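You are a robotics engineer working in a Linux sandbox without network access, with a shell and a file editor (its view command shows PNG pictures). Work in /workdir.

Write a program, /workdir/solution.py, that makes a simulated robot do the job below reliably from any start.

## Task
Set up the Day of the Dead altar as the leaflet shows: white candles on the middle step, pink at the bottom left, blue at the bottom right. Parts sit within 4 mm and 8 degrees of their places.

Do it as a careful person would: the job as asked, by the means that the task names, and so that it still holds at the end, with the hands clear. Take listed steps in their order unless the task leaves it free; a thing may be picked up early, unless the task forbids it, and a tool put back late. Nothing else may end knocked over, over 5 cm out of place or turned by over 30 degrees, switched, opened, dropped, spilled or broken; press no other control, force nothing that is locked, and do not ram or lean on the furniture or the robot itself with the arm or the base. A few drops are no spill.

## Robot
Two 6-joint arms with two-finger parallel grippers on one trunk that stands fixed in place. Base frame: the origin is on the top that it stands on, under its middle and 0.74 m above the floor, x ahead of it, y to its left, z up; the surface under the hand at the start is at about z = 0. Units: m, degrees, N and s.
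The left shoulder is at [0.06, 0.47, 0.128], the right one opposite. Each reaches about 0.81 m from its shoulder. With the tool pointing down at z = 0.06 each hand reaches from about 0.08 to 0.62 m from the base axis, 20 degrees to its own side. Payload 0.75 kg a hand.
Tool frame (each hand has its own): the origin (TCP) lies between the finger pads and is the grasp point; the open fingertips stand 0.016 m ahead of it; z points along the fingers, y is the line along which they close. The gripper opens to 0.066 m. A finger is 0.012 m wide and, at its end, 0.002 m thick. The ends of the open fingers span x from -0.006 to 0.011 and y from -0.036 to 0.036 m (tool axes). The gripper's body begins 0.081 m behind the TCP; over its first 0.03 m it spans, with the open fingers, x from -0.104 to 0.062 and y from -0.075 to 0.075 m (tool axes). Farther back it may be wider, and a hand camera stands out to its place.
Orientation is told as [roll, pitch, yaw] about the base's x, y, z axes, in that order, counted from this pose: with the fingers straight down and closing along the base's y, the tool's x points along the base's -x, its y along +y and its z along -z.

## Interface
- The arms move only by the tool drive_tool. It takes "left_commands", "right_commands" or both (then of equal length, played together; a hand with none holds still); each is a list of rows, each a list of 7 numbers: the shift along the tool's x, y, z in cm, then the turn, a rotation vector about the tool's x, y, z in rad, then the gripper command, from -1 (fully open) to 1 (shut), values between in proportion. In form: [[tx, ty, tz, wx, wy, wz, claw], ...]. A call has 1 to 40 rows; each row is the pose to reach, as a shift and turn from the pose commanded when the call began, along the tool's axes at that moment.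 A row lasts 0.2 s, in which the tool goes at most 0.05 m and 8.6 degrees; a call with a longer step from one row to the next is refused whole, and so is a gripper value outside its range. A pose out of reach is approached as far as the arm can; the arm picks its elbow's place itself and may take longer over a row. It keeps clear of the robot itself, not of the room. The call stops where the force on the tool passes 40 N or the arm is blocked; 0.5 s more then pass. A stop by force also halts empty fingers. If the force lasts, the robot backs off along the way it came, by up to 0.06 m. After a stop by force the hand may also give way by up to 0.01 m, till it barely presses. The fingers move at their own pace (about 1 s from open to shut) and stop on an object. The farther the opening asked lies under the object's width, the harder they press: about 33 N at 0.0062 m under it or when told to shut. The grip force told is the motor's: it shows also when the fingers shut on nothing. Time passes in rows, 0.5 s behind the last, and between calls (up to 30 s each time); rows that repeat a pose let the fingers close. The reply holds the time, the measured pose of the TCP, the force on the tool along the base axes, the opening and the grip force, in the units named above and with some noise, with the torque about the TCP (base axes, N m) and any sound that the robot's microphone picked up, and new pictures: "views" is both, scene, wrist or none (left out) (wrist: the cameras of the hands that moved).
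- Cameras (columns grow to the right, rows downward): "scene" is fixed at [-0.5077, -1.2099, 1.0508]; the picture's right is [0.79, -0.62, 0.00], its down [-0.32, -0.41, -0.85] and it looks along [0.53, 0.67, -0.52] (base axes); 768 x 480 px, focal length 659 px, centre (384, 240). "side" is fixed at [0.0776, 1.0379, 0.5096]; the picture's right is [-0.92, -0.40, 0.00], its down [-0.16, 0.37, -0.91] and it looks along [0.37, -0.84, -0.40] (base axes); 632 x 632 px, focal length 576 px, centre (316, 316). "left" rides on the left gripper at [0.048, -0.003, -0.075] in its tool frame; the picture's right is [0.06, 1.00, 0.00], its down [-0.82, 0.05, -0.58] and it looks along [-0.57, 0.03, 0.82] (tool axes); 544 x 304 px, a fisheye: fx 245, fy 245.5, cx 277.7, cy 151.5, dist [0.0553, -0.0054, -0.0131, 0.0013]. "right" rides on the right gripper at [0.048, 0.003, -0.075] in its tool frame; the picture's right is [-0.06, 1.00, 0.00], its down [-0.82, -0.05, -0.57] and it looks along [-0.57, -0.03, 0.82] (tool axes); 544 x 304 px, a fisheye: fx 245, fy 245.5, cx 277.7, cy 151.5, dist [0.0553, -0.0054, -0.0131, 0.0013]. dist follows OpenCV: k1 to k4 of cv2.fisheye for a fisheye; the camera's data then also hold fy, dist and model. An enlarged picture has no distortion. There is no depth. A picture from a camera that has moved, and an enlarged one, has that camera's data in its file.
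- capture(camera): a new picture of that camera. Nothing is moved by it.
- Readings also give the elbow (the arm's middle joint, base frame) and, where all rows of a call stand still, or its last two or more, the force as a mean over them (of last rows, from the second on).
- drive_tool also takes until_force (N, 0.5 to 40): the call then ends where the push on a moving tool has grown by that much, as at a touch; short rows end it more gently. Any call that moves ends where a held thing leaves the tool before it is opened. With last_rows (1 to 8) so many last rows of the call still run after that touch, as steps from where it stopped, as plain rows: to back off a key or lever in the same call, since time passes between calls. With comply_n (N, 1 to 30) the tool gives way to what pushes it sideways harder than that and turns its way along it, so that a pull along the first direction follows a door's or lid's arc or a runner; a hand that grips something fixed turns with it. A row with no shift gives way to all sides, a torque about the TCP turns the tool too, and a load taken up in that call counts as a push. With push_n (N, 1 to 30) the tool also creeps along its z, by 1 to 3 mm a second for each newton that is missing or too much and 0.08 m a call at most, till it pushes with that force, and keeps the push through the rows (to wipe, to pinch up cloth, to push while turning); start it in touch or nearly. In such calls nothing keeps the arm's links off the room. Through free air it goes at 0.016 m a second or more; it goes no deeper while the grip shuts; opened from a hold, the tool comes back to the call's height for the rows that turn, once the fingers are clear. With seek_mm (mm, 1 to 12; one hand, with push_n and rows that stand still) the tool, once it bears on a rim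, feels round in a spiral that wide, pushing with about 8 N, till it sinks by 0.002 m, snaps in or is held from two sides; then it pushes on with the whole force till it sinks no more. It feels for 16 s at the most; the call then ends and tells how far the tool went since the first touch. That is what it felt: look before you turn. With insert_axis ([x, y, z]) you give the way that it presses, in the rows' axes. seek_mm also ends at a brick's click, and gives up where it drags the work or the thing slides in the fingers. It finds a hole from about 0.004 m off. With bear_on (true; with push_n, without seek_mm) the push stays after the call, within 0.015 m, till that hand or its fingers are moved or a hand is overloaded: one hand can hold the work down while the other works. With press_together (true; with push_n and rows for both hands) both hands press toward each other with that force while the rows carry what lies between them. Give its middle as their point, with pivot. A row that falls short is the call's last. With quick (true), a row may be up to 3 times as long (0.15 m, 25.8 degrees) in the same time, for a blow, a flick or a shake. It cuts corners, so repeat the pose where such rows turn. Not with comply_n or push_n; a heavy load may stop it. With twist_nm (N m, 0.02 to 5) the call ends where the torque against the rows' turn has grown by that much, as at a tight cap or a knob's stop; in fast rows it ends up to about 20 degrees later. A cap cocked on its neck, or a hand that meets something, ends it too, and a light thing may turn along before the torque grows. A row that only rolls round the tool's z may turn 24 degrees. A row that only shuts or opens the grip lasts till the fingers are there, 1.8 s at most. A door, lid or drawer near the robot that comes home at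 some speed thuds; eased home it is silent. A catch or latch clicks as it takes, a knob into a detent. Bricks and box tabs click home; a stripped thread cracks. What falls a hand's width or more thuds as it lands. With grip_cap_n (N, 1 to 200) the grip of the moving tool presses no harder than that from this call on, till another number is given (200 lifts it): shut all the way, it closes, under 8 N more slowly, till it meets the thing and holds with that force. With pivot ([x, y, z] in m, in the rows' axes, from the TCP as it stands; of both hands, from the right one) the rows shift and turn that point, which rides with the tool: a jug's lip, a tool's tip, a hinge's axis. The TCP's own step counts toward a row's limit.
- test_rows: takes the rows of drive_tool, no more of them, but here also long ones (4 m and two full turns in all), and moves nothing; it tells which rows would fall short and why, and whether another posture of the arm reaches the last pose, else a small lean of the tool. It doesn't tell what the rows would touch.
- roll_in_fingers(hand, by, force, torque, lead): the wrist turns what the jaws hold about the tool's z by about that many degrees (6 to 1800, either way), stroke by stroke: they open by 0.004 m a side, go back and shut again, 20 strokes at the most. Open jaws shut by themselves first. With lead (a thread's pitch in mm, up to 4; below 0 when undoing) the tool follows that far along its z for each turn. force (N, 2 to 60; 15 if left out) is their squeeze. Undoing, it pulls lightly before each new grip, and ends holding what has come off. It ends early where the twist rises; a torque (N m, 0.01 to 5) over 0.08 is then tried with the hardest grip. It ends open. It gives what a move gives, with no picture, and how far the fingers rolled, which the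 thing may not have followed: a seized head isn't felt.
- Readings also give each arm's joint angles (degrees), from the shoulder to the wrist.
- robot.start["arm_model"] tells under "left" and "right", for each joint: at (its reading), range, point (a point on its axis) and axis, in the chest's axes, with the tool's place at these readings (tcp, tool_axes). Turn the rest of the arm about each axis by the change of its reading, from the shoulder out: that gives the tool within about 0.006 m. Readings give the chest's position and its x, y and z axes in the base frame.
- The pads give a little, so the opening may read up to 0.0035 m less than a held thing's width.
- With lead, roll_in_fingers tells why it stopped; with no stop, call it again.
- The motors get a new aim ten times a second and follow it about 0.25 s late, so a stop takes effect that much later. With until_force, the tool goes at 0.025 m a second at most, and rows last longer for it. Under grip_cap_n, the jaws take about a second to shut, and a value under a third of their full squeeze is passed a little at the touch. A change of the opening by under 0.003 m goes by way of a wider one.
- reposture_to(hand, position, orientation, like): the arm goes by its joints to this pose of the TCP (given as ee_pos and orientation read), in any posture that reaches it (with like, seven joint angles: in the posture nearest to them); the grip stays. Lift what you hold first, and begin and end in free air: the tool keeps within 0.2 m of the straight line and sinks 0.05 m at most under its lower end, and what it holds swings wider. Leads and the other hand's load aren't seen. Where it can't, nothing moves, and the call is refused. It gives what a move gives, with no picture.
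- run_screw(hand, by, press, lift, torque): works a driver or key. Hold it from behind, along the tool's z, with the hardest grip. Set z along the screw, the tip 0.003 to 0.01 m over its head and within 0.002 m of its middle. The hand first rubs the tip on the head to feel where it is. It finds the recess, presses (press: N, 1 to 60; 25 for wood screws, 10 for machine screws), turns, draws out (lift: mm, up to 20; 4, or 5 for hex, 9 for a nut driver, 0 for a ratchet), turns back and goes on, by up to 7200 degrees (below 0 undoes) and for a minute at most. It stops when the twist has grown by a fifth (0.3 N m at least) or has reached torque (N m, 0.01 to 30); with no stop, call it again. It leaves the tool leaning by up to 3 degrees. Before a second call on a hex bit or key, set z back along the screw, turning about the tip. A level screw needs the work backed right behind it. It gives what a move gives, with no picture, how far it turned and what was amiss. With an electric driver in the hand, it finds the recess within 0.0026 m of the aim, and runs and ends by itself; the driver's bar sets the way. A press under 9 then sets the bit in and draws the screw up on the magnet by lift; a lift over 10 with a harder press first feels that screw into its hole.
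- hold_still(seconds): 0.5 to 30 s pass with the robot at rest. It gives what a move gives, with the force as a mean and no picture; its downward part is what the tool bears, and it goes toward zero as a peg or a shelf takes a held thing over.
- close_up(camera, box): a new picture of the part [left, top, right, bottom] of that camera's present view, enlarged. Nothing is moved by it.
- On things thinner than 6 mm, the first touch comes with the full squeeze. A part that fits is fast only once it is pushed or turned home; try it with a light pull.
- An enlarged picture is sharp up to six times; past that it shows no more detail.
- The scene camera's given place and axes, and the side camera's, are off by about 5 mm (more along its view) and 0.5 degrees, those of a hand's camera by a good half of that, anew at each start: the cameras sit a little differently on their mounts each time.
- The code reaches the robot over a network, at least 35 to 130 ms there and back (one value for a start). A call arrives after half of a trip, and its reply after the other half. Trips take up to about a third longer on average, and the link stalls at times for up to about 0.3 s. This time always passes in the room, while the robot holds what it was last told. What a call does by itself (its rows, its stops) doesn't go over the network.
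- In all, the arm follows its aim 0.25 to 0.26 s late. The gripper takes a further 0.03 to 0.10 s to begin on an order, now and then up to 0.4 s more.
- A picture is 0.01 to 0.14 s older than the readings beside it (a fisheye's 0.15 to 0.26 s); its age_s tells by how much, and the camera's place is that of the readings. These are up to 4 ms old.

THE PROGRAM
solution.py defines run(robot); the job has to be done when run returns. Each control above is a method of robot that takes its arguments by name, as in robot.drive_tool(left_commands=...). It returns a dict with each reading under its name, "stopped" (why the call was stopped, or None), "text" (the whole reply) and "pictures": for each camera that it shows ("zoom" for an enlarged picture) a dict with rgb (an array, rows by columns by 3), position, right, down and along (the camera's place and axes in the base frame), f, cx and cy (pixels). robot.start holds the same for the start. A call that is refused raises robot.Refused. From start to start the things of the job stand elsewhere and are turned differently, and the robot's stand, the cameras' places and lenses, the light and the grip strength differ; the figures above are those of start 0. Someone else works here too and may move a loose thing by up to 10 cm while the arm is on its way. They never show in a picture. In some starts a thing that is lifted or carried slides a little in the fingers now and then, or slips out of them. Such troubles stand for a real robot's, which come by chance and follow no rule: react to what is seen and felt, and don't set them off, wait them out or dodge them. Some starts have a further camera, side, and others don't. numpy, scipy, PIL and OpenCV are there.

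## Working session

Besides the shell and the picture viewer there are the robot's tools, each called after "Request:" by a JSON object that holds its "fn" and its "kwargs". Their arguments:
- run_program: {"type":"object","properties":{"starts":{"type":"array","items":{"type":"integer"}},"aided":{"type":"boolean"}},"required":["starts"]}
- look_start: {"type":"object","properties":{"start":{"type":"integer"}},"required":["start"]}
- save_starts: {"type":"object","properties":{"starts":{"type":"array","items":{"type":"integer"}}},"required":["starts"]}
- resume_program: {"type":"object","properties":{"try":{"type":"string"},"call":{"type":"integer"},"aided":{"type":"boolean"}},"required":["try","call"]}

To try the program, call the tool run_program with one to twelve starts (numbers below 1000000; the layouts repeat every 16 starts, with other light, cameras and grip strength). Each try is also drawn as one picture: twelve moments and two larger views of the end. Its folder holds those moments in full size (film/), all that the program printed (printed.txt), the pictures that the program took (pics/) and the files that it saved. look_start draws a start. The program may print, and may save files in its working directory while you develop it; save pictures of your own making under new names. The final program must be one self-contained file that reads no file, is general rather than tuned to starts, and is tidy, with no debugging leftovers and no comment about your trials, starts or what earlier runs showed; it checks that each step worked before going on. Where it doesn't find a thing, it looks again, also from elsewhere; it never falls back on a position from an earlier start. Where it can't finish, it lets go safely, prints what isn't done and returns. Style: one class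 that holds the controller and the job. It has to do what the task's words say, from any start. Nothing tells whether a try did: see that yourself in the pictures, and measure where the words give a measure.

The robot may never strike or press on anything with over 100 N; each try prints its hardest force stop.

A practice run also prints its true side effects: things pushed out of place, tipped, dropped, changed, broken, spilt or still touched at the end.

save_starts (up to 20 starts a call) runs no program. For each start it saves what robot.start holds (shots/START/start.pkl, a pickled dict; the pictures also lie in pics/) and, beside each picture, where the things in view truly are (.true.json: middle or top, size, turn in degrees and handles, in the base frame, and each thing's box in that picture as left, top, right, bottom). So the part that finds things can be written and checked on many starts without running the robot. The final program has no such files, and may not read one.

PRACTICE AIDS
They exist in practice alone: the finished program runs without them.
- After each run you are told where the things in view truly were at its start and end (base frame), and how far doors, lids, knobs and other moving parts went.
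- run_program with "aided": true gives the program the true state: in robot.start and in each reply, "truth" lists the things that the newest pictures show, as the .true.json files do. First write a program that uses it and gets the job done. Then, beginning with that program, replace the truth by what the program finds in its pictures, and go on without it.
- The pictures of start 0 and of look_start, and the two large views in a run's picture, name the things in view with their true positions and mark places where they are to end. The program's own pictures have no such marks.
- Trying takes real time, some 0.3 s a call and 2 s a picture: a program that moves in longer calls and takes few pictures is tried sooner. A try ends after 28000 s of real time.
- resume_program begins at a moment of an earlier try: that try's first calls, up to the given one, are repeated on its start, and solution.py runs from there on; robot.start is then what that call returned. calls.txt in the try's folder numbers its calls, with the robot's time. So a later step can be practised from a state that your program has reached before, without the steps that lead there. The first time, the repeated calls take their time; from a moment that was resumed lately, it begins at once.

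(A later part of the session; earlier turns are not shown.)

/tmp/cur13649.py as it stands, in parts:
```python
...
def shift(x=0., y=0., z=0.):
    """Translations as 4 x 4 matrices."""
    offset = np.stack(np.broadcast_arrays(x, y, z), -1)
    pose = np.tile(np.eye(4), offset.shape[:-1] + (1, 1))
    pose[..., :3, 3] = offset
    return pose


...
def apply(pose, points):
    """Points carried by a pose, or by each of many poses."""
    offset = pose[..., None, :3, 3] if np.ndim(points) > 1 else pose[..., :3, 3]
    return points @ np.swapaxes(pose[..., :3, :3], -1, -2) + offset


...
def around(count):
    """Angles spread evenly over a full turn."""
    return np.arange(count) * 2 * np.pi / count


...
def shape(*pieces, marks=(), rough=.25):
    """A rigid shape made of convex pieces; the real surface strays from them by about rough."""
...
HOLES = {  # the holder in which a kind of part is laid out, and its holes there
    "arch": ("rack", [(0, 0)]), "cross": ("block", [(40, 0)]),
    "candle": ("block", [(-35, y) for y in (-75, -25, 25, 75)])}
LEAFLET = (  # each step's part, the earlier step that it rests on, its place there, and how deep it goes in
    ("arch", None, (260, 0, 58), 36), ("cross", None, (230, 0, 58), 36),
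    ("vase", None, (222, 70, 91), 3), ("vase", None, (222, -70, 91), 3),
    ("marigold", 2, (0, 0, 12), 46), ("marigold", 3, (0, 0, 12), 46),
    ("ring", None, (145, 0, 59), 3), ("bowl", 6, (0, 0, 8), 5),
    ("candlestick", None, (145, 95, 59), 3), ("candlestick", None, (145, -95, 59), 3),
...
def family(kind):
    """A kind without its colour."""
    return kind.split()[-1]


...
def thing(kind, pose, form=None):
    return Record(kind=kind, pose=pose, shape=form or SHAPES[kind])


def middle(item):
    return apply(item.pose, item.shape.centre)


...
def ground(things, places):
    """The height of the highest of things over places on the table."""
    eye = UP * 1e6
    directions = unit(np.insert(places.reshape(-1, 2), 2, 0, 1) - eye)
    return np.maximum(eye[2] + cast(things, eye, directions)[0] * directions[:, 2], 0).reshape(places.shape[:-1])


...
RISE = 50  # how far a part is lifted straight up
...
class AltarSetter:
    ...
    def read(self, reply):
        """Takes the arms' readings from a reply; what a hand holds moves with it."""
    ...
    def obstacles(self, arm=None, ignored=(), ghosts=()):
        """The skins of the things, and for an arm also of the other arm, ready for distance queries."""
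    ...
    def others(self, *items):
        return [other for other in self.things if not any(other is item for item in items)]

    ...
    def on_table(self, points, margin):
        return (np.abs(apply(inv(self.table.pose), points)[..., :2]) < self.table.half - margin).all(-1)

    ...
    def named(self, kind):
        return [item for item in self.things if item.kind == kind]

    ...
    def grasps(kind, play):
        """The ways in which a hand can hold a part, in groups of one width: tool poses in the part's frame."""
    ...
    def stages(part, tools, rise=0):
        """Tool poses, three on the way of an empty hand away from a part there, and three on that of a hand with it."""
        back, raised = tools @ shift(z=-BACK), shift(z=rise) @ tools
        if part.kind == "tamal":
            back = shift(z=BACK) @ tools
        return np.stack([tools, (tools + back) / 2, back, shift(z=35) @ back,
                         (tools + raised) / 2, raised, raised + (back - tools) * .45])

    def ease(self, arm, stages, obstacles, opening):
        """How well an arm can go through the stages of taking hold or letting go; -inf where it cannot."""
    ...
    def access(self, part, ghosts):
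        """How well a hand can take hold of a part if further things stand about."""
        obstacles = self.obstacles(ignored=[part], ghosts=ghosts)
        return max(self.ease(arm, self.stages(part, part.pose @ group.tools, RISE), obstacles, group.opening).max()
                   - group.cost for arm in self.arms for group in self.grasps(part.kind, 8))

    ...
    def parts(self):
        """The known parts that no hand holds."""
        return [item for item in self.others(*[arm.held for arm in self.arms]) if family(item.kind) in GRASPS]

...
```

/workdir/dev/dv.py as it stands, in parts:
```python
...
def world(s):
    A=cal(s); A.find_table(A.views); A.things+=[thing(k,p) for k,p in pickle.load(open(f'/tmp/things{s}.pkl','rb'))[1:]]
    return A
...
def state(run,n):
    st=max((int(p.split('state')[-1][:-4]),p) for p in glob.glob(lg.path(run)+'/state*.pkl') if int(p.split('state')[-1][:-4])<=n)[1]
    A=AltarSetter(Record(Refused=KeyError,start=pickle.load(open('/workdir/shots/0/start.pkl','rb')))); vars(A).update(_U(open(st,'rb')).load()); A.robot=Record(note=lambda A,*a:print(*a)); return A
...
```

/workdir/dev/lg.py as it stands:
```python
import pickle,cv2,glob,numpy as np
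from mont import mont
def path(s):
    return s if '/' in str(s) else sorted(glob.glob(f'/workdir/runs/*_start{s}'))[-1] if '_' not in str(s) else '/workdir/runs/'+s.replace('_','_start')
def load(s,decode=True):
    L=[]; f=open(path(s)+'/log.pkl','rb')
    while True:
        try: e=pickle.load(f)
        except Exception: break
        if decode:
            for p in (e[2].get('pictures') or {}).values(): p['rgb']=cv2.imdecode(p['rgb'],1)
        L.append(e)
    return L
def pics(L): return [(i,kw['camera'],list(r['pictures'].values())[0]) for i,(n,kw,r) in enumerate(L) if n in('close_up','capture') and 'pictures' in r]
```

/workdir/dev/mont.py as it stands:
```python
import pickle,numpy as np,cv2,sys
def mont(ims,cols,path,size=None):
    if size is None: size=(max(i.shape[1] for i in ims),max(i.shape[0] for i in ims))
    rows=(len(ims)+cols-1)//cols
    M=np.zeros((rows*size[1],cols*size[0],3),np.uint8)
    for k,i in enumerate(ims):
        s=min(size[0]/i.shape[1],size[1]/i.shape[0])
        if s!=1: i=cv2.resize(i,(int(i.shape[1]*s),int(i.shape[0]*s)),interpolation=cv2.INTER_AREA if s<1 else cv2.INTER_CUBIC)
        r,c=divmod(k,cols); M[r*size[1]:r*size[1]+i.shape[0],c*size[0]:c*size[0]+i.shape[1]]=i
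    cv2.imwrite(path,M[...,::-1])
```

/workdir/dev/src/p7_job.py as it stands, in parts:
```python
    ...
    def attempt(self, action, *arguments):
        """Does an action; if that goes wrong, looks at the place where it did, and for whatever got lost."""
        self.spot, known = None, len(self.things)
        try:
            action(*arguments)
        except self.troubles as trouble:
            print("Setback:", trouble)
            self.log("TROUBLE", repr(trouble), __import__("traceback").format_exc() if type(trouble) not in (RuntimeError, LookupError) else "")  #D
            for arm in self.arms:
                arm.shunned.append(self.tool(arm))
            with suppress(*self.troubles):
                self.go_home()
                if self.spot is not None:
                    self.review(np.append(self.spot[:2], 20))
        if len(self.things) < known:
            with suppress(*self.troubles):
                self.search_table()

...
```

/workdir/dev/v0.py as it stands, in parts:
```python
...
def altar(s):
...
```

```bash
cd /workdir/dev; cat build.sh final.sh nt.sh ev.sh ed.py; cat dv.py | head -80; ls /workdir/runs/038_start348/pics | wc -l
```

```text
cd /workdir/dev; cat src/p*.py tail.py > ../solution.py; echo "_RESUME = '$1'; _DROPS = ${DROPS:-0}; _HOOK = '''$2
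'''" >> ../solution.py; python -m py_compile ../solution.py
cd /workdir/dev; (cat src/p*.py | grep -v '#D$'; printf '\n\ndef run(robot):\n    AltarSetter(robot).work()\n') > ${1:-../solution.py}; python -m py_compile ${1:-../solution.py}
# nt.sh run from to [extra filter]
grep -v -E "register|land|credit|presence|seek|CHECKP${4:+|$4}" /workdir/runs/$(echo $1 | sed 's/_/_start/')/notes.txt | awk -v a=$2 -v b=$3 '($1+0>=a && $1+0<=b)' | sed -E 's/^([0-9]+) [0-9]+ /\1 /; s/  */ /g' | cut -c1-170
for d in /workdir/runs/$1_*; do echo "== ${d##*start}: $(grep -E 'INJECT|TROUBLE|SEARCH|UNDONE|CRASH| lean|no watch' $d/notes.txt | sed -E "s/^([0-9]+) [0-9]+ /\1 /; s/TROUBLE [A-Za-z]*\(.//; s/.\) *$//; s/the (left|right) arm stopped: //; s/the //g; s/[{}']//g; s/  */ /g" | awk '{k=$0; sub(/^[0-9]+ /,"",k); if(k==p){c++}else{if(c)printf "x%d",c+1; c=0; printf "; %s",$0}; p=k}' | cut -c1-${2:-700})"; done
import re,glob
def sub(old,new,n=1):
    hit=[f for f in sorted(glob.glob('/workdir/dev/src/p*.py')) if old in open(f).read()]
    assert len(hit)==1,(hit,old); s=open(hit[0]).read(); assert n==0 or s.count(old)==n,(s.count(old),old)
    open(hit[0],'w').write(s.replace(old,new))
def put(text,name=None):
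    """replace the function or method of that name (default: the first def in text) by text"""
    text=text.strip('\n'); name=name or re.search(r'def (\w+)',text).group(1)
    for f in sorted(glob.glob('/workdir/dev/src/p*.py')):
        L=open(f).read().split('\n')
        for i,l in enumerate(L):
            m=re.match(r'( {0,4})def %s\('%name,l)
            if m:
                j=i+1
                while j<len(L) and (not L[j].strip() or L[j].startswith(m.group(1)+' ')): j+=1
                while not L[j-1].strip(): j-=1
                while L[i-1].strip().startswith('@'): i-=1
                if not text: j+=1 if m.group(1) else 2
                open(f,'w').write('\n'.join(L[:i]+(text.split('\n') if text else [])+L[j:])); return
    raise KeyError(name)
import glob,time,sys,os
os.environ.setdefault('OMP_NUM_THREADS','1'); os.environ.setdefault('OPENBLAS_NUM_THREADS','1')
_src=''.join(open(f).read() for f in sorted(glob.glob('/workdir/dev/src/p*.py')))
_fn='/tmp/cur%d.py'%os.getpid(); open(_fn,'w').write(_src)
exec(compile(_src,_fn,'exec'))
import pickle
import lg
from mont import mont
np.set_printoptions(precision=2,suppress=True,linewidth=220)
cv2.setNumThreads(1)
TRUTH=pickle.load(open('/workdir/dev/truth.pkl','rb'))
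def draw(view,things,only=None,z=1):
    im=cv2.resize(view.rgb,None,fx=z,fy=z,interpolation=cv2.INTER_CUBIC)
    for t in only or things:
        for u in (outline(view,t,[o for o in things if o is not t])[1]+.5)*z: im[int(u[1]),int(u[0])]=(255,0,0) if t.kind not in('vase','plate') else (255,255,0)
    return im
def frames_of(s):
    L=lg.load(s); A=AltarSetter(Record(Refused=KeyError,start=L[0][2])); out=[]
    for n,kw,r in L[1:]:
        if 'left_ee_pos' in r: last=r
        if n in('close_up','capture'): out.append((kw['camera'],list(r['pictures'].values())[0],last))
    return A,out
def cal(s):
    pose,arms,cams,V=pickle.load(open(f'/tmp/cal{s}.pkl','rb'))
    A=AltarSetter(Record(Refused=KeyError,start=pickle.load(open(f'/workdir/shots/{int(s)%16}/start.pkl','rb'))))
    for a,b in zip(A.arms,arms): vars(a).update(vars(b))
    for k in cams: vars(A.cameras[k]).update(vars(cams[k]))
    A.altar=thing('altar',pose); A.things=[A.altar]
    for v in V.values(): A.aim_view(v); A.balance(v)
    A.views=[V[i] for i in sorted(V)]
    return A
NM={'wooden cross':'cross','clay candlestick':'candlestick','altar candle':'candle','bud vase':'vase','paper marigold':'marigold','cane arch':'arch','vine ring':'ring','gourd bowl':'bowl','clay saucer':'plate'}
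def world(s):
    A=cal(s); A.find_table(A.views); A.things+=[thing(k,p) for k,p in pickle.load(open(f'/tmp/things{s}.pkl','rb'))[1:]]
    return A
def label(v,things,robot,A,D):
    px=lattice(v,4); d=rays(v,px.reshape(-1,2)); e=v.pose[:3,3]; lab=np.where(A.on_table(floor_spots(v,d),20),0,999); dep=np.full(len(d),np.inf); names={0:('table',0)}
    for i,t in enumerate(things+robot):
        z,c=cast([t],e,d); m=z<dep; dep[m]=z[m]; lab[m]=(i+1)*20+c[m]
        if t.kind not in('link','finger','mast','pedestal'):
            for k in set(c[m]): names[(i+1)*20+k]=(t.kind,int(k))
    lab=lab.reshape(px.shape[:2]).astype('f4'); ok=cv2.morphologyEx(lab,cv2.MORPH_GRADIENT,cv2.getStructuringElement(cv2.MORPH_CROSS,(3,3)))==0
    T=(log_colour(sample(v.rgb,px))-v.white)@TONES
    for k,n in names.items():
        x=T[ok&(lab==k)]; D.setdefault(n,[]).append(x[np.random.permutation(len(x))[:150]])
def gmm(x,k):
    x=x[np.random.permutation(len(x))[:8000]]; o=np.array_split(x[x[:,0].argsort()],k); m=np.array([np.median(a,0) for a in o]); s=np.array([a.std(0) for a in o]); w=np.ones(k)/k
    for _ in range(40):
        d=(((x[:,None]-m)/s)**2).sum(2); p=w*(1+d/8)**-5.5/s.prod(1); r=p/(p.sum(1,keepdims=True)+.5); u=r*11/(8+d); w=r.sum(0)/r.sum()
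        m=u.T@x/u.sum(0)[:,None]; s=np.sqrt((u[...,None]*(x[:,None]-m)**2).sum(0)/r.sum(0)[:,None])
    return ' | '.join('%.2f %s %s'%a for a in zip(w,m,s))
def show_colours(D):
    ims=[]
    for n,x in sorted(D.items(),key=lambda a:a[0][1]):
        x=np.vstack(x)
        if len(x)<30: continue
        print(n,len(x),gmm(x,2)); im=np.full((200,400,3),255,'u1'); im[100]=200; im[:,100]=200; im[:,200]=0; im[:,300]=200; im[-1]=0; im[:,-1]=0
        c=np.clip(np.exp(x@inv(TONES)+5.4)-10,0,255)
        im[np.clip(100-x[:,2]*80,0,199).astype(int),np.clip(100+x[:,1]*100,0,199).astype(int)]=c
        im[np.clip(20-x[:,0]*60,0,199).astype(int),np.clip(300+(x[:,2] if n[1] in(1,2,5,6,7) else x[:,1])*100,200,399).astype(int)]=c
        cv2.putText(im,str(n),(2,12),0,.45,(0,0,0)); ims.append(im)
    mont(ims,4,'/tmp/a.png')
def crop(view,item,things,size=500,pad=1.15,box=None,over=True):
    px=project(view,apply(item.pose,item.shape.corners if box is None else box))[0]; c=(px.min(0)+px.max(0))/2; h=(px.max(0)-px.min(0)).max()/2*pad; z=size/2/h
    M=np.array([[z,0,size/2-z*c[0]],[0,z,size/2-z*c[1]]]); im=cv2.warpAffine(view.rgb,M,(size,size),flags=cv2.INTER_CUBIC)
    if over:
        for u in outline(view,item,[o for o in things if o is not item])[1]@M[:,:2].T+M[:,2]: cv2.circle(im,tuple(int(round(a)) for a in u),1,(255,0,255) if item.kind not in('vase','plate','pink candle') else (255,255,0),-1)
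    return im
def true_things(s):
    out=[]
    for t in TRUTH[int(s)%16]:
        k=NM[t['name']]; out.append((k,np.array(t['centre'])*1000))
    return out
def at(A,c,r=70,n=3,size=400):
    it=thing('x',shift(*c),shape(solid(ball(0,r),WHITE))); ims=[]
    for v in A.best_views(A.views,thing('x',shift(*c),SHAPES['vase']))[::-1][:n]:
        px=project(v,apply(it.pose,it.shape.corners))[0]; c0=(px.min(0)+px.max(0))/2; h=(px.max(0)-px.min(0)).max()/2; z=size/2/h
        M=np.array([[z,0,size/2-z*c0[0]],[0,z,size/2-z*c0[1]]]); im=cv2.warpAffine(v.rgb,M,(size,size),flags=cv2.INTER_CUBIC)
        for t in A.things:
            for u in outline(v,t,A.others(t))[1]@M[:,:2].T+M[:,2]: cv2.circle(im,tuple(int(round(a)) for a in u),1,(255,0,255),-1)
304
```

```bash
cd /workdir/dev; ls /tmp/cal*.pkl /tmp/things*.pkl 2>/dev/null | wc -l; sed -n 80,140p dv.py; cat tail.py; ls /workdir/runs | awk -F_ '{print $1}' | uniq -c | tr '\n' ' '; ls /workdir/runs/028_start99 | head -50
```

```text
32
            for u in outline(v,t,A.others(t))[1]@M[:,:2].T+M[:,2]: cv2.circle(im,tuple(int(round(a)) for a in u),1,(255,0,255),-1)
        ims.append(im)
    return ims+[np.zeros((size,size,3),'u1')]*(n-len(ims))
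class _U(pickle.Unpickler):
    def persistent_load(self,k): return SHAPES[k]
def snaps(run):
    f=open(lg.path(run)+'/snap.pkl','rb'); S=[]
    while True:
        try: S.append(_U(f).load())
        except EOFError: return S
_logs={}
def revive(run,S):
    if run not in _logs: _logs.clear(); _logs[run]=lg.load(run,False)
    L=_logs[run]; A=AltarSetter(Record(Refused=KeyError,start=pickle.load(open('/workdir/shots/0/start.pkl','rb'))))
    for a,b in zip(A.arms,S['arms']): vars(a).update(b)
    A.things,A.altar,A.table,A.floor=S['things'],S['altar'],S['table'],0
    for v in S['views']:
        v.rgb=cv2.GaussianBlur(cv2.imdecode(list(L[v.n][2]['pictures'].values())[0]['rgb'],1),(0,0),.6); p=v.pose; A.aim_view(v); v.pose=p
    return A,S['views'],S['part']
def snap(run,n,k=-1): return revive(run,[S for S in snaps(run) if S['n']==n][k])
PAINT=np.array([(0,110,110),(255,255,255),(220,200,170),(60,60,60),(200,80,40),(220,190,60),(150,110,70),(255,140,0),(0,190,0),(120,140,40),(255,80,170),(40,100,255),(150,50,200),(200,200,200),(30,30,30)])
def classes(v):
    P=np.stack([share(v,v.rgb,c)*(1 if c not in(WAX,WHITE) else .8) for c in range(15)],-1)
    im=PAINT[P.argmax(2)].astype('u1'); im[P.max(2)<.3]=(255,0,0); return im
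def survey(run):
    L=lg.load(run,False); st=sorted(glob.glob(lg.path(run)+'/state*.pkl'),key=lambda p:int(p.split('state')[-1][:-4]))[0]; N=int(st.split('state')[-1][:-4])
    A=AltarSetter.__new__(AltarSetter); vars(A).update(_U(open(st,'rb')).load()); A.robot=Record(); A.views=[]; A.found=A.things; A.things=[A.altar]; A.table=Record(pose=shift(*MIDDLE), half=np.array([380, 580]))
    for n,kw,r in L[1:N+1]:
        if 'left_ee_pos' in r: A.read(r)
        if n=='close_up':
            p=r['pictures']['zoom']; A.views.append(A.make_view(kw['camera'],dict(p,rgb=cv2.imdecode(p['rgb'],1))))
    return A
def state(run,n):
    st=max((int(p.split('state')[-1][:-4]),p) for p in glob.glob(lg.path(run)+'/state*.pkl') if int(p.split('state')[-1][:-4])<=n)[1]
    A=AltarSetter(Record(Refused=KeyError,start=pickle.load(open('/workdir/shots/0/start.pkl','rb')))); vars(A).update(_U(open(st,'rb')).load()); A.robot=Record(note=lambda A,*a:print(*a)); return A
def explain(A,arm,part,tools,opening,rise,n=3):
    T=tools.reshape(-1,4,4); J=A.reach(arm,A.stages(part,T,rise))[0]; ob=A.obstacles(ignored=[part])
    sp=np.minimum(J-JOINT_LOW,JOINT_HIGH-J)/DEG; ok=sp.min((0,2))>-3; T,J,sp=T[ok],J[:,ok],sp[:,ok]
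    if not len(T): return print(arm.name,'unreachable')
    C=np.array([A.clearance(arm,j,ob,hand_beads(opening),ROOMY,close=True) for j in J])
    for i in np.argsort(-np.minimum(sp.min((0,2)),C.min(0)))[:n]: print(arm.name,opening,'at',T[i,:3,3].round(),'z',T[i,:3,2],'y',T[i,:3,1],'spare',sp[:,i].min(0).round(),'clear',C[:,i].round())
Refused=KeyError
def replay(run,a,b):
    """state at checkpoint <= b, with the views taken in calls a..b"""
    if run not in _logs: _logs.clear(); _logs[run]=lg.load(run,False)
    L=_logs[run]; A=state(run,b); V=[]; A.robot=Record(); keep=[(x.reading,x.width) for x in A.arms]
    for i,(n,kw,r) in enumerate(L[:b+1]):
        if i<a-6: continue
        if 'left_ee_pos' in r: A.read(r)
        if n=='close_up' and i>=a:
            p=r['pictures']['zoom']; V.append(A.make_view(kw['camera'],dict(p,rgb=cv2.imdecode(p['rgb'],1))))
    return A,V
def around_point(A,v,c,r=100,size=400):
    it=thing('x',shift(*c),shape(solid(ball(0,r),WHITE))); px=project(v,apply(it.pose,it.shape.corners))[0]; c0=(px.min(0)+px.max(0))/2; h=(px.max(0)-px.min(0)).max()/2; z=size/2/h
    M=np.array([[z,0,size/2-z*c0[0]],[0,z,size/2-z*c0[1]]]); im=cv2.warpAffine(v.rgb,M,(size,size),flags=cv2.INTER_CUBIC)
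    for t in A.things:
        if norm(middle(t)-c)<r and t.kind!='altar':
            for u in outline(v,t,A.others(t))[1]@M[:,:2].T+M[:,2]: cv2.circle(im,tuple(int(round(a)) for a in u),0,(255,0,0),-1)
    return im


import pickle as _pickle, time as _time, traceback as _tb, os as _os
np.set_printoptions(precision=2, suppress=True, linewidth=220)


class _Pickler(_pickle.Pickler):
    def persistent_id(self, o):
        if isinstance(o, Record):
            for k, v in SHAPES.items():
                if v is o: return k


class _Unpickler(_pickle.Unpickler):
    def persistent_load(self, k): return SHAPES[k]


class _Proxy:
    def __init__(self, robot):
        self._r = robot; self.Refused = robot.Refused; self.start = robot.start; self.t = 0; self.notes = open('notes.txt', 'w'); self.snaps = open('snap.pkl', 'wb')
        self._f = open('log.pkl', 'wb'); self._put('start', {}, robot.start); self.fuse = 1e9; self.rng = np.random.default_rng(sum(int(p['rgb'].sum()) for p in (robot.start.get('pictures') or {}).values())); self.n = 0; self.truth = robot.start.get('truth')

    def _put(self, name, kw, reply):
        r = dict(reply)
        if r.get('pictures'):
            r['pictures'] = {k: dict(p, rgb=cv2.imencode('.jpg', np.ascontiguousarray(p['rgb']), [cv2.IMWRITE_JPEG_QUALITY, 97, cv2.IMWRITE_JPEG_SAMPLING_FACTOR, cv2.IMWRITE_JPEG_SAMPLING_FACTOR_444])[1]) for k, p in r['pictures'].items()}
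        _pickle.dump((name, kw, r), self._f); self._f.flush()

    def note(self, A, *a):
        words = []; views = part = None; self.A = A
        if a[0] == '  width':
            self.fuse = self.rng.integers(10, 45) if self.rng.random() < _DROPS and not any(arm.held for arm in A.arms) else 1e9
        if a[0] == '  measure': self.fuse = 1e9
        for x in a:
            if isinstance(x, list) and x and hasattr(x[0], 'rgb'): views = x
            elif isinstance(x, Record): part = x
            else: words.append('%.2f' % x if isinstance(x, float) else str(x))
        print(self.n, '%.0f' % self.t, *words, file=self.notes, flush=True)
        slim = lambda V, keep: [Record(**{**vars(v), 'robot': None, 'depths': {}, **({} if keep else {'rgb': None})}) for v in V]
        if views:
            arms = [{k: v for k, v in vars(arm).items() if k != 'sightings'} for arm in A.arms]
            _Pickler(self.snaps).dump(dict(n=self.n, words=words, views=slim(views, 0), part=part, things=A.things, arms=arms, altar=A.altar, table=A.table)); self.snaps.flush()
        if a[0] == 'CHECKPOINT':
            with open('state%d.pkl' % self.n, 'wb') as f:
                _Pickler(f).dump({**vars(A), 'robot': None, 'troubles': (RuntimeError, LookupError, ValueError), 'views': [], 'cameras': {k: Record(**{**vars(c), 'lens': dict(c.lens, rgb=c.lens['rgb'][..., :0])}) for k, c in A.cameras.items()}})

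    def __getattr__(self, name):
        def call(**kw):
            cut = False
            if name == 'drive_tool' and self.fuse < 1e3:
                for arm in self.A.arms:
                    rows = kw.get(arm.name + '_commands')
                    if arm.held and rows:
                        if self.fuse < len(rows):
                            rows = rows[:min(self.fuse + 1, 32)]; cut = True; print(self.n, 'INJECT', arm.held.kind, file=self.notes)
                            kw[arm.name + '_commands'] = rows + [rows[-1][:6] + [-1]] * 4 + [rows[-1]] * 4; self.fuse = 1e9
                        self.fuse -= len(rows)
            try:
                r = getattr(self._r, name)(**kw)
                if cut: r['stopped'] = 'the held thing left the tool'
            except self.Refused as e:
                self._put(name, kw, {'refused': str(e)}); self.n += 1
                raise
            self._put(name, kw, r); self.n += 1; self.t = r.get('time', self.t)
            head = r['text'].split('\n')[0]
            if name == 'drive_tool' and (not head.startswith('time') or 'sound' in r['text']): print(self.n, '  !!', r['text'].split('time:')[0][:300].strip(), [l for l in r['text'].split('\n') if 'sound' in l], file=self.notes)
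            return r
        return call


def run(robot):
    t = _time.time(); cv2.setNumThreads(1); proxy = _Proxy(robot)
    try:
        if _RESUME:
            A = AltarSetter.__new__(AltarSetter); vars(A).update(_Unpickler(open(_RESUME, 'rb')).load()); A.robot = proxy; A.troubles += (robot.Refused,)
            exec(_HOOK, {**globals(), 'A': A})
            A.carry_on()
        else:
            AltarSetter(proxy).work()
    except Exception:
        print(_tb.format_exc()); print('CRASH', _tb.format_exc(), file=proxy.notes, flush=True)
    print('real %.0f cpu %.0f' % (_time.time() - t, _time.process_time()))
      1 002       1 003       1 004       2 005       2 006       1 007       4 008      12 009       4 010       2 011       1 012       1 013       4 014       1 015      12 016       8 017       8 018       1 019       1 020       1 021       1 022      12 023      12 024       1 025      12 026       1 027      12 028      12 029      12 030       1 031       1 032       1 033      12 034       1 035       1 036       1 037      12 038 calls.txt
film
film.png
log.pkl
notes.txt
pics
printed.txt
snap.pkl
solution.py
state100.pkl
state116.pkl
state131.pkl
state156.pkl
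state174.pkl
state193.pkl
state213.pkl
state230.pkl
state247.pkl
state262.pkl
state281.pkl
state325.pkl
state344.pkl
state365.pkl
state384.pkl
state401.pkl
state417.pkl
state438.pkl
state458.pkl
state476.pkl
state496.pkl
state513.pkl
state59.pkl
state77.pkl
```

```bash
cd /workdir; for d in runs/034_* runs/038_*; do echo "${d##*start}: $(cat $d/printed.txt | sed 's/Setback: //' | tr '\n' ';' | cut -c1-250)"; done; grep -n "" runs/038_start348/calls.txt | sed -n 60,130p | cut -c1-110
```

```text
320: The altar is set up.;
321: The altar is set up.;
322: The altar is set up.;
323: the fingers missed the vase;the fingers missed the plate;The altar is set up.;
324: the fingers missed the tamal;the fingers missed the bowl;The altar is set up.;
325: The altar is set up.;
326: things have been moved;things have been moved;the marigold has turned in the fingers;The altar is set up.;
327: things have been moved;the right arm stopped: stopped in row 5 (right hand): the force on the tool passed its limit at 40 N (the readings are from after the stop); the commanded pose is now the measured one;The altar is set up.;
328: things have been moved;The altar is set up.;
329: The altar is set up.;
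330: things have been moved;The altar is set up.;
331: the left arm stopped: the vase slipped out;things have been moved;The altar is set up.;
332: things have been moved;The altar is set up.;
333: the fingers missed the plate;things have been moved;things have been moved;The altar is set up.;
334: things have been moved;the fingers missed the candlestick;The altar is set up.;
335: things have been moved;The altar is set up.;
340: the fingers missed the tamal;The altar is set up.;
342: things have been moved;The altar is set up.;
343: things have been moved;the marigold has turned in the fingers;The altar is set up.;
344: the left arm stopped: the vase slipped out;things have been moved;the fingers missed the bowl;The altar is set up.;
348: the fingers missed the ring;things have been moved;the ring is out of reach;the ring is out of reach;the ring is out of reach;the ring is out of reach;the ring is out of reach;the ring is out of reach;Not done: ring, bowl;
349: things have been moved;the candlestick is not as it seemed;The altar is set up.;
350: things have been moved;things have been moved;The altar is set up.;
351: things have been moved;things have been moved;The altar is set up.;
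60:60 149.3 s drive_tool
61:61 184.3 s drive_tool
62:62 190.2 s drive_tool
63:63 190.3 s close_up
64:64 194.1 s drive_tool
65:65 196.1 s drive_tool
66:66 198.1 s drive_tool
67:67 201.8 s drive_tool
68:68 206.9 s drive_tool
69:69 207.7 s reposture_to
70:70 213.6 s drive_tool
71:71 214.5 s reposture_to
72:72 220.9 s drive_tool
73:73 221.0 s close_up
74:74 229.0 s drive_tool
75:75 229.2 s close_up
76:76 233.4 s drive_tool
77:77 238.4 s drive_tool
78:78 238.5 s close_up
79:79 243.5 s drive_tool
80:80 278.4 s drive_tool
81:81 283.1 s drive_tool
82:82 283.2 s close_up
83:83 287.2 s drive_tool
84:84 289.2 s drive_tool
85:85 293.2 s drive_tool
86:86 298.1 s drive_tool
87:87 298.2 s close_up
88:88 298.4 s close_up
89:89 301.2 s drive_tool
90:90 302.2 s drive_tool
91:91 303.3 s drive_tool
92:92 304.3 s drive_tool
93:93 305.4 s drive_tool
94:94 306.4 s drive_tool
95:95 308.4 s drive_tool
96:96 311.9 s drive_tool
97:97 315.9 s drive_tool
98:98 316.0 s close_up
99:99 316.2 s close_up
100:100 319.7 s drive_tool
101:101 320.7 s drive_tool
102:102 321.7 s drive_tool
103:103 322.8 s drive_tool
104:104 323.8 s drive_tool
105:105 324.9 s drive_tool
106:106 326.9 s drive_tool
107:107 329.9 s drive_tool
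108:108 330.1 s close_up
109:109 330.2 s close_up
110:110 332.4 s drive_tool
111:111 336.0 s drive_tool
112:112 336.1 s close_up
113:113 336.4 s close_up
114:114 342.6 s drive_tool
115:115 345.7 s drive_tool
116:116 345.8 s close_up
117:117 349.5 s drive_tool
118:118 351.6 s drive_tool
119:119 355.6 s drive_tool
120:120 359.6 s drive_tool
121:121 364.7 s drive_tool
122:122 370.2 s drive_tool
123:123 370.4 s close_up
124:124 370.5 s close_up
125:125 373.8 s drive_tool
126:126 375.8 s drive_tool
127:127 377.9 s drive_tool
128:128 381.5 s drive_tool
129:129 387.8 s drive_tool
130:130 394.6 s drive_tool
```

```bash
cd /workdir/dev; cp -r src src_v2; sh build.sh; echo built
```

```text
built
```

Request:
{"fn": "run_program", "kwargs": {"starts": [348], "aided": true}}

```text
start 348: the program ran to its end; ended at 1274 s after 493 calls; force stops 0; side effects: none; picture: runs/039_start348/film.png
truly, at the start (base frame, m): wooden cross middle [0.465, -0.287, 0.084], turned -92.0 degrees; clay candlestick middle [0.307, 0.251, 0.022], turned 31.0 degrees; altar candle middle [0.392, -0.209, 0.052], turned -92.0 degrees; clay candlestick middle [0.102, 0.18, 0.022], turned -102.0 degrees; altar candle middle [0.389, -0.309, 0.052], turned -92.0 degrees; clay candlestick middle [0.204, 0.054, 0.022], turned 174.0 degrees; altar candle middle [0.387, -0.359, 0.052], turned -92.0 degrees; clay candlestick middle [0.224, 0.326, 0.022], turned -29.0 degrees; altar candle middle [0.391, -0.259, 0.052], turned -92.0 degrees; bud vase middle [0.252, 0.405, 0.029], turned 98.0 degrees; paper marigold middle [0.586, -0.321, 0.014], turned -147.0 degrees; bud vase middle [0.435, 0.255, 0.029], turned 165.0 degrees; paper marigold middle [0.611, -0.192, 0.014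], turned 107.0 degrees; cane arch middle [0.51, 0.367, 0.117], turned -92.0 degrees; vine ring middle [0.604, -0.037, 0.008], turned 145.0 degrees; gourd bowl middle [0.412, -0.526, 0.021], turned 124.0 degrees
truly, at the end (base frame, m): wooden cross middle [0.46, 0.02, 0.136], turned 89.0 degrees; clay candlestick middle [0.281, 0.154, 0.049], turned 15.0 degrees; altar candle middle [0.374, 0.114, 0.127], turned 3.0 degrees; clay candlestick middle [0.375, -0.075, 0.081], turned -120.0 degrees; altar candle middle [0.375, -0.075, 0.127], turned -106.0 degrees; clay candlestick middle [0.375, 0.114, 0.081], turned 144.0 degrees; altar candle middle [0.281, 0.155, 0.095], turned 31.0 degrees; clay candlestick middle [0.28, -0.115, 0.049], turned -173.0 degrees; altar candle middle [0.28, -0.114, 0.095], turned -70.0 degrees; bud vase middle [0.453, 0.091, 0.12], turned -141.0 degrees; paper marigold middle [0.453, 0.09, 0.157], turned 103.0 degrees; bud vase middle [0.452, -0.05, 0.12], turned -167.0 degrees; paper marigold middle [0.452, -0.051, 0.157], turned 146.0 degrees; cane arch middle [0.492, 0.02, 0.169], turned -90.0 degrees; vine ring middle [0.375, 0.018, 0.067], turned 160.0 degrees; gourd bowl middle [0.375, 0.018, 0.088], turned -144.0 degrees
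Setback: things have been moved
The altar is set up.
real 1153 cpu 180
```

```bash
cd /workdir/dev; cp final_v2.py ../solution.py; sh nt.sh 039_348 55 175 'measure|dipped|lowered|at grasp' | head -70
```

```text
60 back ring [603.03 -41.59 7.99]
60 move ring right -30.83 [603.03 -41.59 7.99] to [140. -40. -1.1] tilt 40.00 open 28
63 before grasp 0.93 [-0.71 -0.3 0.01] [ 0. 0. -0.54] [0.93] ring
65 width 12.20 12
80 placed 0.81 [-1.03 -2.76 0.95] [-0.07 0.06 -0.25] [0.66 0.81 0.83 0.82] ring
80 move arch left -17.96 [512.02 363.01 115.95] to [488.74 16.45 58. ] tilt 48.44 open 27
83 before grasp 0.77 [-0.21 0.16 0.04] [0.01 0. 0.02] [0.77 0.75 0.76 0.74] arch
85 width 9.50 11
100 sunk 1.51 arch
104 placed 0.74 [ 2.45 0.49 -0.92] [-0.04 1.49 0. ] [0.74 0.77 0.77 0.77] arch
104 move cross right -21.69 [ 460.85 -289.68 82.93] by the other hand
107 before grasp 0.91 [-0.11 0.43 -0.04] [-0.01 0.04 -0.71] [0.91] cross
109 width 10.90 12
117 width 15.00 16
120 deliver cross left [458.74 16.75 58. ]
135 sunk 0.82 cross
139 placed 0.94 [-0.07 -0.41 -0.98] [-0.04 0.03 -0.7 ] [0.94] cross
139 move vase left -16.63 [255.4 404.18 30.04] to [451.42 86.82 91. ] tilt 40.00 open 60
143 before grasp 0.97 [ 0.86 0.16 -0.11] [-0.03 0.05 0.12] [0.97] vase
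145 width 43.90 44
156 placed 0.95 [ 0.97 0.74 -0.03] [-0.08 0.29 -0.23] [0.95] vase
156 move vase left -24.20 [435.91 252.02 29.7 ] to [450.07 -53.17 91. ] tilt 50.00 open 60
159 before grasp 0.90 [-0.17 0.58 -0.35] [-0.02 0.01 -0.19] [0.9] vase
161 width 42.80 44
162 route left 32 [21.13 18.14]
174 placed 0.76 [ 0.51 0.88 -1.62] [-5.86 -2.17 2.18] [0.7 0.76 0.78 0.76] vase
174 move vase right -15.98 [450.58 -52.3 118.38] to [450.07 -53.17 91. ] tilt 40.00 open 60
```

```bash
cd /workdir/dev; cat > amap.py <<'E'
from dv import *
ss=[int(a) for a in sys.argv[1:]]
rng=np.random.default_rng(1)
for s in ss:
    A=world(s); A.floor=0; A.robot=Record()
    A.tasks=[]
    for kind, base, spot, depth in LEAFLET:
        base = None if base is None else A.tasks[base]
        A.tasks.append(Record(kind=kind, base=base, goal=(base.goal if base else A.altar.pose) @ shift(*spot), depth=depth))
    dressing=[thing(t.kind,t.goal) for t in A.tasks]
    out=[]
    for part in [p for p in A.parts() if family(p.kind) not in HOLES]:
        last=max(i for i,t in enumerate(A.tasks) if t.kind==part.kind)
        a0,a1=A.access(part,[]),A.access(part,dressing[:last]); back=a1<a0-5
        if a1>-9 and middle(part)[0]<480 and abs(middle(part)[1])<480: continue
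        G=[] if back else dressing[:last]; p0=part.pose; bad=[]; n=0
        ob=A.obstacles(ignored=[part])
        for ang in around(8):
            d=85*np.array([np.cos(ang),np.sin(ang),0]); part.pose=shift(*d)@p0
            c=apply(part.pose,part.shape.skin[::3])
            if ob.query(c)[0].min()<8 or ground(A.others(part),c[:,:2]).max()>0 or not A.on_table(middle(part)[None],30).all(): continue
            n+=1
            if np.isinf(A.access(part,G)): bad.append(tuple(int(a) for a in middle(part)[:2]))
        part.pose=p0
        if bad or back: out.append('%s%s %s %.0f/%.0f bad %d/%d %s'%(part.kind,'*'*int(back),middle(part)[:2].round(),a0,a1,len(bad),n,bad))
    print(s,A.altar.pose[:2,3].round(),*out,sep='\n   ',flush=True)
E
ls /tmp/cal*.pkl | tr '\n' ' '; (time timeout 560 python - 0 1 2 3 4 5 6 7 < amap.py > /tmp/am1.txt 2>&1) & timeout 560 python - 12 8 9 10 11 13 14 15 < amap.py > /tmp/am2.txt 2>&1; wait; cat /tmp/am1.txt /tmp/am2.txt
```

```text
/tmp/cal16.pkl /tmp/cal17.pkl /tmp/cal18.pkl /tmp/cal19.pkl /tmp/cal20.pkl /tmp/cal21.pkl /tmp/cal22.pkl /tmp/cal23.pkl /tmp/cal24.pkl /tmp/cal25.pkl /tmp/cal26.pkl /tmp/cal27.pkl /tmp/cal28.pkl /tmp/cal29.pkl /tmp/cal30.pkl /tmp/cal31.pkl Traceback (most recent call last):
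  File "<stdin>", line 5, in <module>
  File "/workdir/dev/dv.py", line 34, in world
    A=cal(s); A.find_table(A.views); A.things+=[thing(k,p) for k,p in pickle.load(open(f'/tmp/things{s}.pkl','rb'))[1:]]
  File "/workdir/dev/dv.py", line 24, in cal
    pose,arms,cams,V=pickle.load(open(f'/tmp/cal{s}.pkl','rb'))
                                 ~~~~^^^^^^^^^^^^^^^^^^^^^^^^^
FileNotFoundError: [Errno 2] No such file or directory: '/tmp/cal0.pkl'
Traceback (most recent call last):
  File "<stdin>", line 5, in <module>
  File "/workdir/dev/dv.py", line 34, in world
    A=cal(s); A.find_table(A.views); A.things+=[thing(k,p) for k,p in pickle.load(open(f'/tmp/things{s}.pkl','rb'))[1:]]
  File "/workdir/dev/dv.py", line 24, in cal
    pose,arms,cams,V=pickle.load(open(f'/tmp/cal{s}.pkl','rb'))
                                 ~~~~^^^^^^^^^^^^^^^^^^^^^^^^^
FileNotFoundError: [Errno 2] No such file or directory: '/tmp/cal12.pkl'
real	0m1.790s
user	0m1.124s
sys	0m0.212s
```

```bash
cd /workdir/dev; cat >> dv.py <<'E'
def layout(k):
    for d in sorted(glob.glob('/workdir/runs/0*_start*'))[::-1]:
        if int(d.split('start')[-1])%16==k:
            ns=sorted(int(p.split('state')[-1][:-4]) for p in glob.glob(d+'/state*.pkl'))
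            if ns and 40<ns[0]<130:
                A=state(os.path.basename(d).replace('start',''),ns[0]); A.robot=Record(); A.whim=0; A.floor=0; return A
E
python - <<'E'
s=open('amap.py').read()
s=s.replace("A=world(s); A.floor=0; A.robot=Record()","A=layout(s)")
open('amap.py','w').write(s)
E
(time timeout 560 python - 0 1 2 3 4 5 6 7 < amap.py > /tmp/am1.txt 2>&1) & timeout 560 python - 12 8 9 10 11 13 14 15 < amap.py > /tmp/am2.txt 2>&1; wait; cat /tmp/am1.txt /tmp/am2.txt
```

```text
0
   [227.  71.]
   marigold [662. -42.] -28/-28 bad 5/8 [(747, -42), (722, 17), (662, 42), (602, 17), (722, -102)]
1
   [132.  20.]
2
   [228.  70.]
   ring* [601.  -2.] -39/-53 bad 1/4 [(685, -1)]
   marigold [ 601. -121.] -16/-16 bad 1/6 [(540, -60)]
3
   [176. 120.]
   ring* [498. 172.] -12/-18 bad 0/1 []
4
   [231. 118.]
   tamal* [562. 136.] -55/-72 bad 1/5 [(561, 51)]
5
   [180. 122.]
6
   [182. 119.]
   marigold* [577.  33.] -20/-28 bad 0/7 []
   candlestick* [494. 126.] -15/-43 bad 0/3 []
7
   [231. -30.]
   ring [643. -76.] -31/-31 bad 3/7 [(728, -75), (703, -15), (643, 9)]
   marigold [ 564. -196.] -13/-13 bad 1/3 [(563, -110)]
12
   [229.  19.]
   ring* [603. -42.] -22/-38 bad 2/7 [(663, 18), (542, 18)]
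8
   [ 84. 120.]
9
   [231.  71.]
   marigold [ 532. -109.] -15/-15 bad 1/2 [(592, -48)]
10
   [231. -29.]
   ring* [592. -50.] -16/-35 bad 0/5 []
   marigold* [ 433. -260.] -20/-27 bad 0/0 []
11
   [231.  69.]
   tamal [602.  -4.] -inf/-inf bad 3/7 [(686, -3), (541, 56), (541, -63)]
13
   [231. 122.]
   plate* [619.  39.] -19/-inf bad 0/3 []
   marigold [618. -59.] -15/-15 bad 1/3 [(702, -58)]
   candlestick* [566. 146.] -14/-24 bad 0/3 []
14
   [178.  24.]
15
   [234.  67.]
   candlestick* [614.  74.] -14/-20 bad 1/7 [(553, 13)]
real	9m9.317s
user	8m43.938s
sys	0m0.419s
```

```bash
cd /workdir/dev; cat > bad.py <<'E'
BAD={0:[('marigold',(662,-42),[(747, -42), (722, 17), (662, 42), (602, 17), (722, -102)])],
2:[('ring',(601,-2),[(685,-1)]),('marigold',(601,-121),[(540,-60)])],4:[('tamal',(562,136),[(561,51)])],
7:[('ring',(643,-76),[(728, -75), (703, -15), (643, 9)]),('marigold',(564,-196),[(563,-110)])],
12:[('ring',(603,-42),[(663,18),(542,18)])],9:[('marigold',(532,-109),[(592,-48)])],
11:[('tamal',(602,-4),[(602,-4),(686, -3), (541, 56), (541, -63)])],13:[('marigold',(618,-59),[(702,-58)])],15:[('candlestick',(614,74),[(553,13)])]}
E
cat > amap2.py <<'E'
from dv import *
from bad import BAD
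import dv
for s in [int(a) for a in sys.argv[1:]]:
    A=layout(s); dressing=[thing(t.kind,t.goal) for t in A.tasks]
    for kind,c,spots in BAD[s]:
        part=min(A.named(kind),key=lambda p:norm(middle(p)[:2]-c)); p0=part.pose; c=middle(part)[:2]
        last=max(i for i,t in enumerate(A.tasks) if t.kind==part.kind)
        for sp in spots:
            part.pose=shift(*(sp-c))@p0; r=[]
            for G in ([],dressing[:last]):
                ob=A.obstacles(ignored=[part],ghosts=G)
                def acc(f): return max(A.ease(arm,f(part.pose@g.tools),ob,g.opening).max()-g.cost for arm in A.arms for g in A.grasps(kind,8))
                r+=[acc(lambda T:A.stages(part,T,RISE)),acc(lambda T:np.stack([T,T@shift(z=-20),shift(z=20)@T@shift(z=-10)])),acc(lambda T:T[None])]
            print(s,kind,sp,np.round(r),'d',[int(norm(sp-a.base[:2,3])) for a in A.arms],flush=True)
        part.pose=p0
E
(timeout 560 python - 0 2 4 7 < amap2.py > /tmp/am1.txt 2>&1) & timeout 560 python - 12 9 11 13 15 < amap2.py > /tmp/am2.txt 2>&1; wait; cat /tmp/am1.txt /tmp/am2.txt
```

```text
0 marigold (747, -42) [-inf -inf -inf -inf -inf -inf] d [858, 810]
0 marigold (722, 17) [-inf -inf -inf -inf -inf -inf] d [803, 823]
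0 marigold (662, 42) [-29. -29. -29. -inf -inf -inf] d [740, 792]
0 marigold (602, 17) [-23. -23. -18. -inf -40. -23.] d [708, 730]
0 marigold (722, -102) [-inf -inf -inf -inf -inf -inf] d [876, 758]
2 ring (685, -1) [-inf -inf -inf -inf -inf -inf] d [781, 780]
2 marigold (540, -60) [-inf -inf -50. -inf -inf -50.] d [713, 629]
4 tamal (561, 51) [-inf -inf -78. -inf -inf -inf] d [652, 721]
7 ring (728, -75) [-inf -63. -63. -inf -63. -63.] d [861, 775]
7 ring (703, -15) [-inf -inf -inf -inf -inf -inf] d [804, 787]
7 ring (643, 9) [-41. -37. -37. -inf -inf -inf] d [742, 754]
7 marigold (563, -110) [-inf -inf -inf -inf -inf -inf] d [767, 618]
12 ring (663, 18) [-inf -inf -62. -inf -inf -inf] d [752, 774]
12 ring (542, 18) [-inf -inf -inf -inf -inf -inf] d [659, 684]
9 marigold (592, -48) [-inf -inf -inf -inf -inf -inf] d [742, 678]
11 tamal (602, -4) [-inf -61. -61. -inf -61. -61.] d [720, 714]
11 tamal (686, -3) [-inf -inf -inf -inf -inf -inf] d [784, 781]
11 tamal (541, 56) [-inf -inf -inf -inf -inf -inf] d [634, 712]
11 tamal (541, -63) [-inf -57. -51. -inf -57. -51.] d [718, 630]
13 marigold (702, -58) [-inf -inf -inf -inf -inf -inf] d [831, 762]
15 candlestick (553, 13) [-inf -inf -inf -inf -inf -inf] d [672, 690]
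```

```bash
cd /workdir/runs; for d in 0*_start*; do s=${d##*start}; if [ $((s%16)) = 11 ]; then echo "$d: $(cat $d/printed.txt | tr '\n' ';' | cut -c1-150)"; [ -f $d/notes.txt ] && grep -E "(move|back) tamal|out of reach" $d/notes.txt | cut -c1-150; fi; done; echo; grep -h -E " move " 02[3-8]*/notes.txt 039*/notes.txt | awk '$6+0<-55 || $7+0<-55' | sed -E 's/  */ /g' | cut -c1-130 | head -40
```

```text
009_start27: real 165 cpu 3;
014_start27: real 1224 cpu 81;
57 137 back tamal [602.31  -3.66  11.57] -54.07 -inf
57 137 move tamal left -66.86 [602.31  -3.66  11.57] to [140.   60.   -0.2] tilt 41.03 open 66
457 1082 move tamal right -19.60 [139.64  61.14  11.71] to [281.07  69.74  37.  ] tilt 30.00 open 50
018_start59: The altar is set up.;real 1303 cpu 147;
57 133 back tamal [602.11  -3.71  11.57]
57 133 move tamal left -63.74 [602.11  -3.71  11.57] to [140.   60.   -0.2] tilt 41.03 open 66
75 218 back tamal [360.7  -13.8   74.06]
75 218 move tamal right -12.88 [360.7  -13.8   74.06] to [140.   40.   -0.2] tilt 10.00 open 50
613 1695 move tamal right -19.05 [139.29  39.43  11.93] to [280.75  69.49  37.  ] tilt 20.00 open 50
024_start75: The altar is set up.;real 2177 cpu 212;
59 136 back tamal [602.09  -3.66  11.22]
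59 136 move tamal left -90.71 [602.09  -3.66  11.22] to [140.   60.   -0.2] tilt 41.03 open 66
471 1211 move tamal right -18.64 [139.46  59.73  11.64] to [280.69  69.59  37.  ] tilt 30.00 open 50
026_start91: The altar is set up.;real 1541 cpu 152;
59 138 back tamal [601.8   -3.58  11.38]
59 138 move tamal left -88.67 [601.8   -3.58  11.38] to [140.   60.   -0.2] tilt 41.03 open 66
454 1116 move tamal right -18.87 [139.65  59.73  11.64] to [280.61  69.27  37.  ] tilt 20.00 open 50
029_start203: The altar is set up.;
034_start331: Setback: the left arm stopped: the vase slipped out;Setback: things have been moved;The altar is set up.;

320 955 move marigold right -55.34 [626.72 -47.31 13.54] to [452.66 192.8 103. ] tilt 90.00 open 38
59 136 move tamal left -90.71 [602.09 -3.66 11.22] to [140. 60. -0.2] tilt 41.03 open 66
198 561 move vase left -75.71 [179.69 551.21 21.05] by the other hand
59 134 move tamal left -65.24 [562.1 135.33 10.77] to [120. 180. -0.2] tilt 17.96 open 54
59 138 move tamal left -88.67 [601.8 -3.58 11.38] to [140. 60. -0.2] tilt 41.03 open 66
59 134 move tamal left -66.12 [561.98 136.12 10.86] to [120. 180. -0.2] tilt 17.96 open 54
178 444 move marigold right -68.87 [662.33 -42.26 13.56] to [ 66.82 100. 4.6 ] tilt 110.00 open 17
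```

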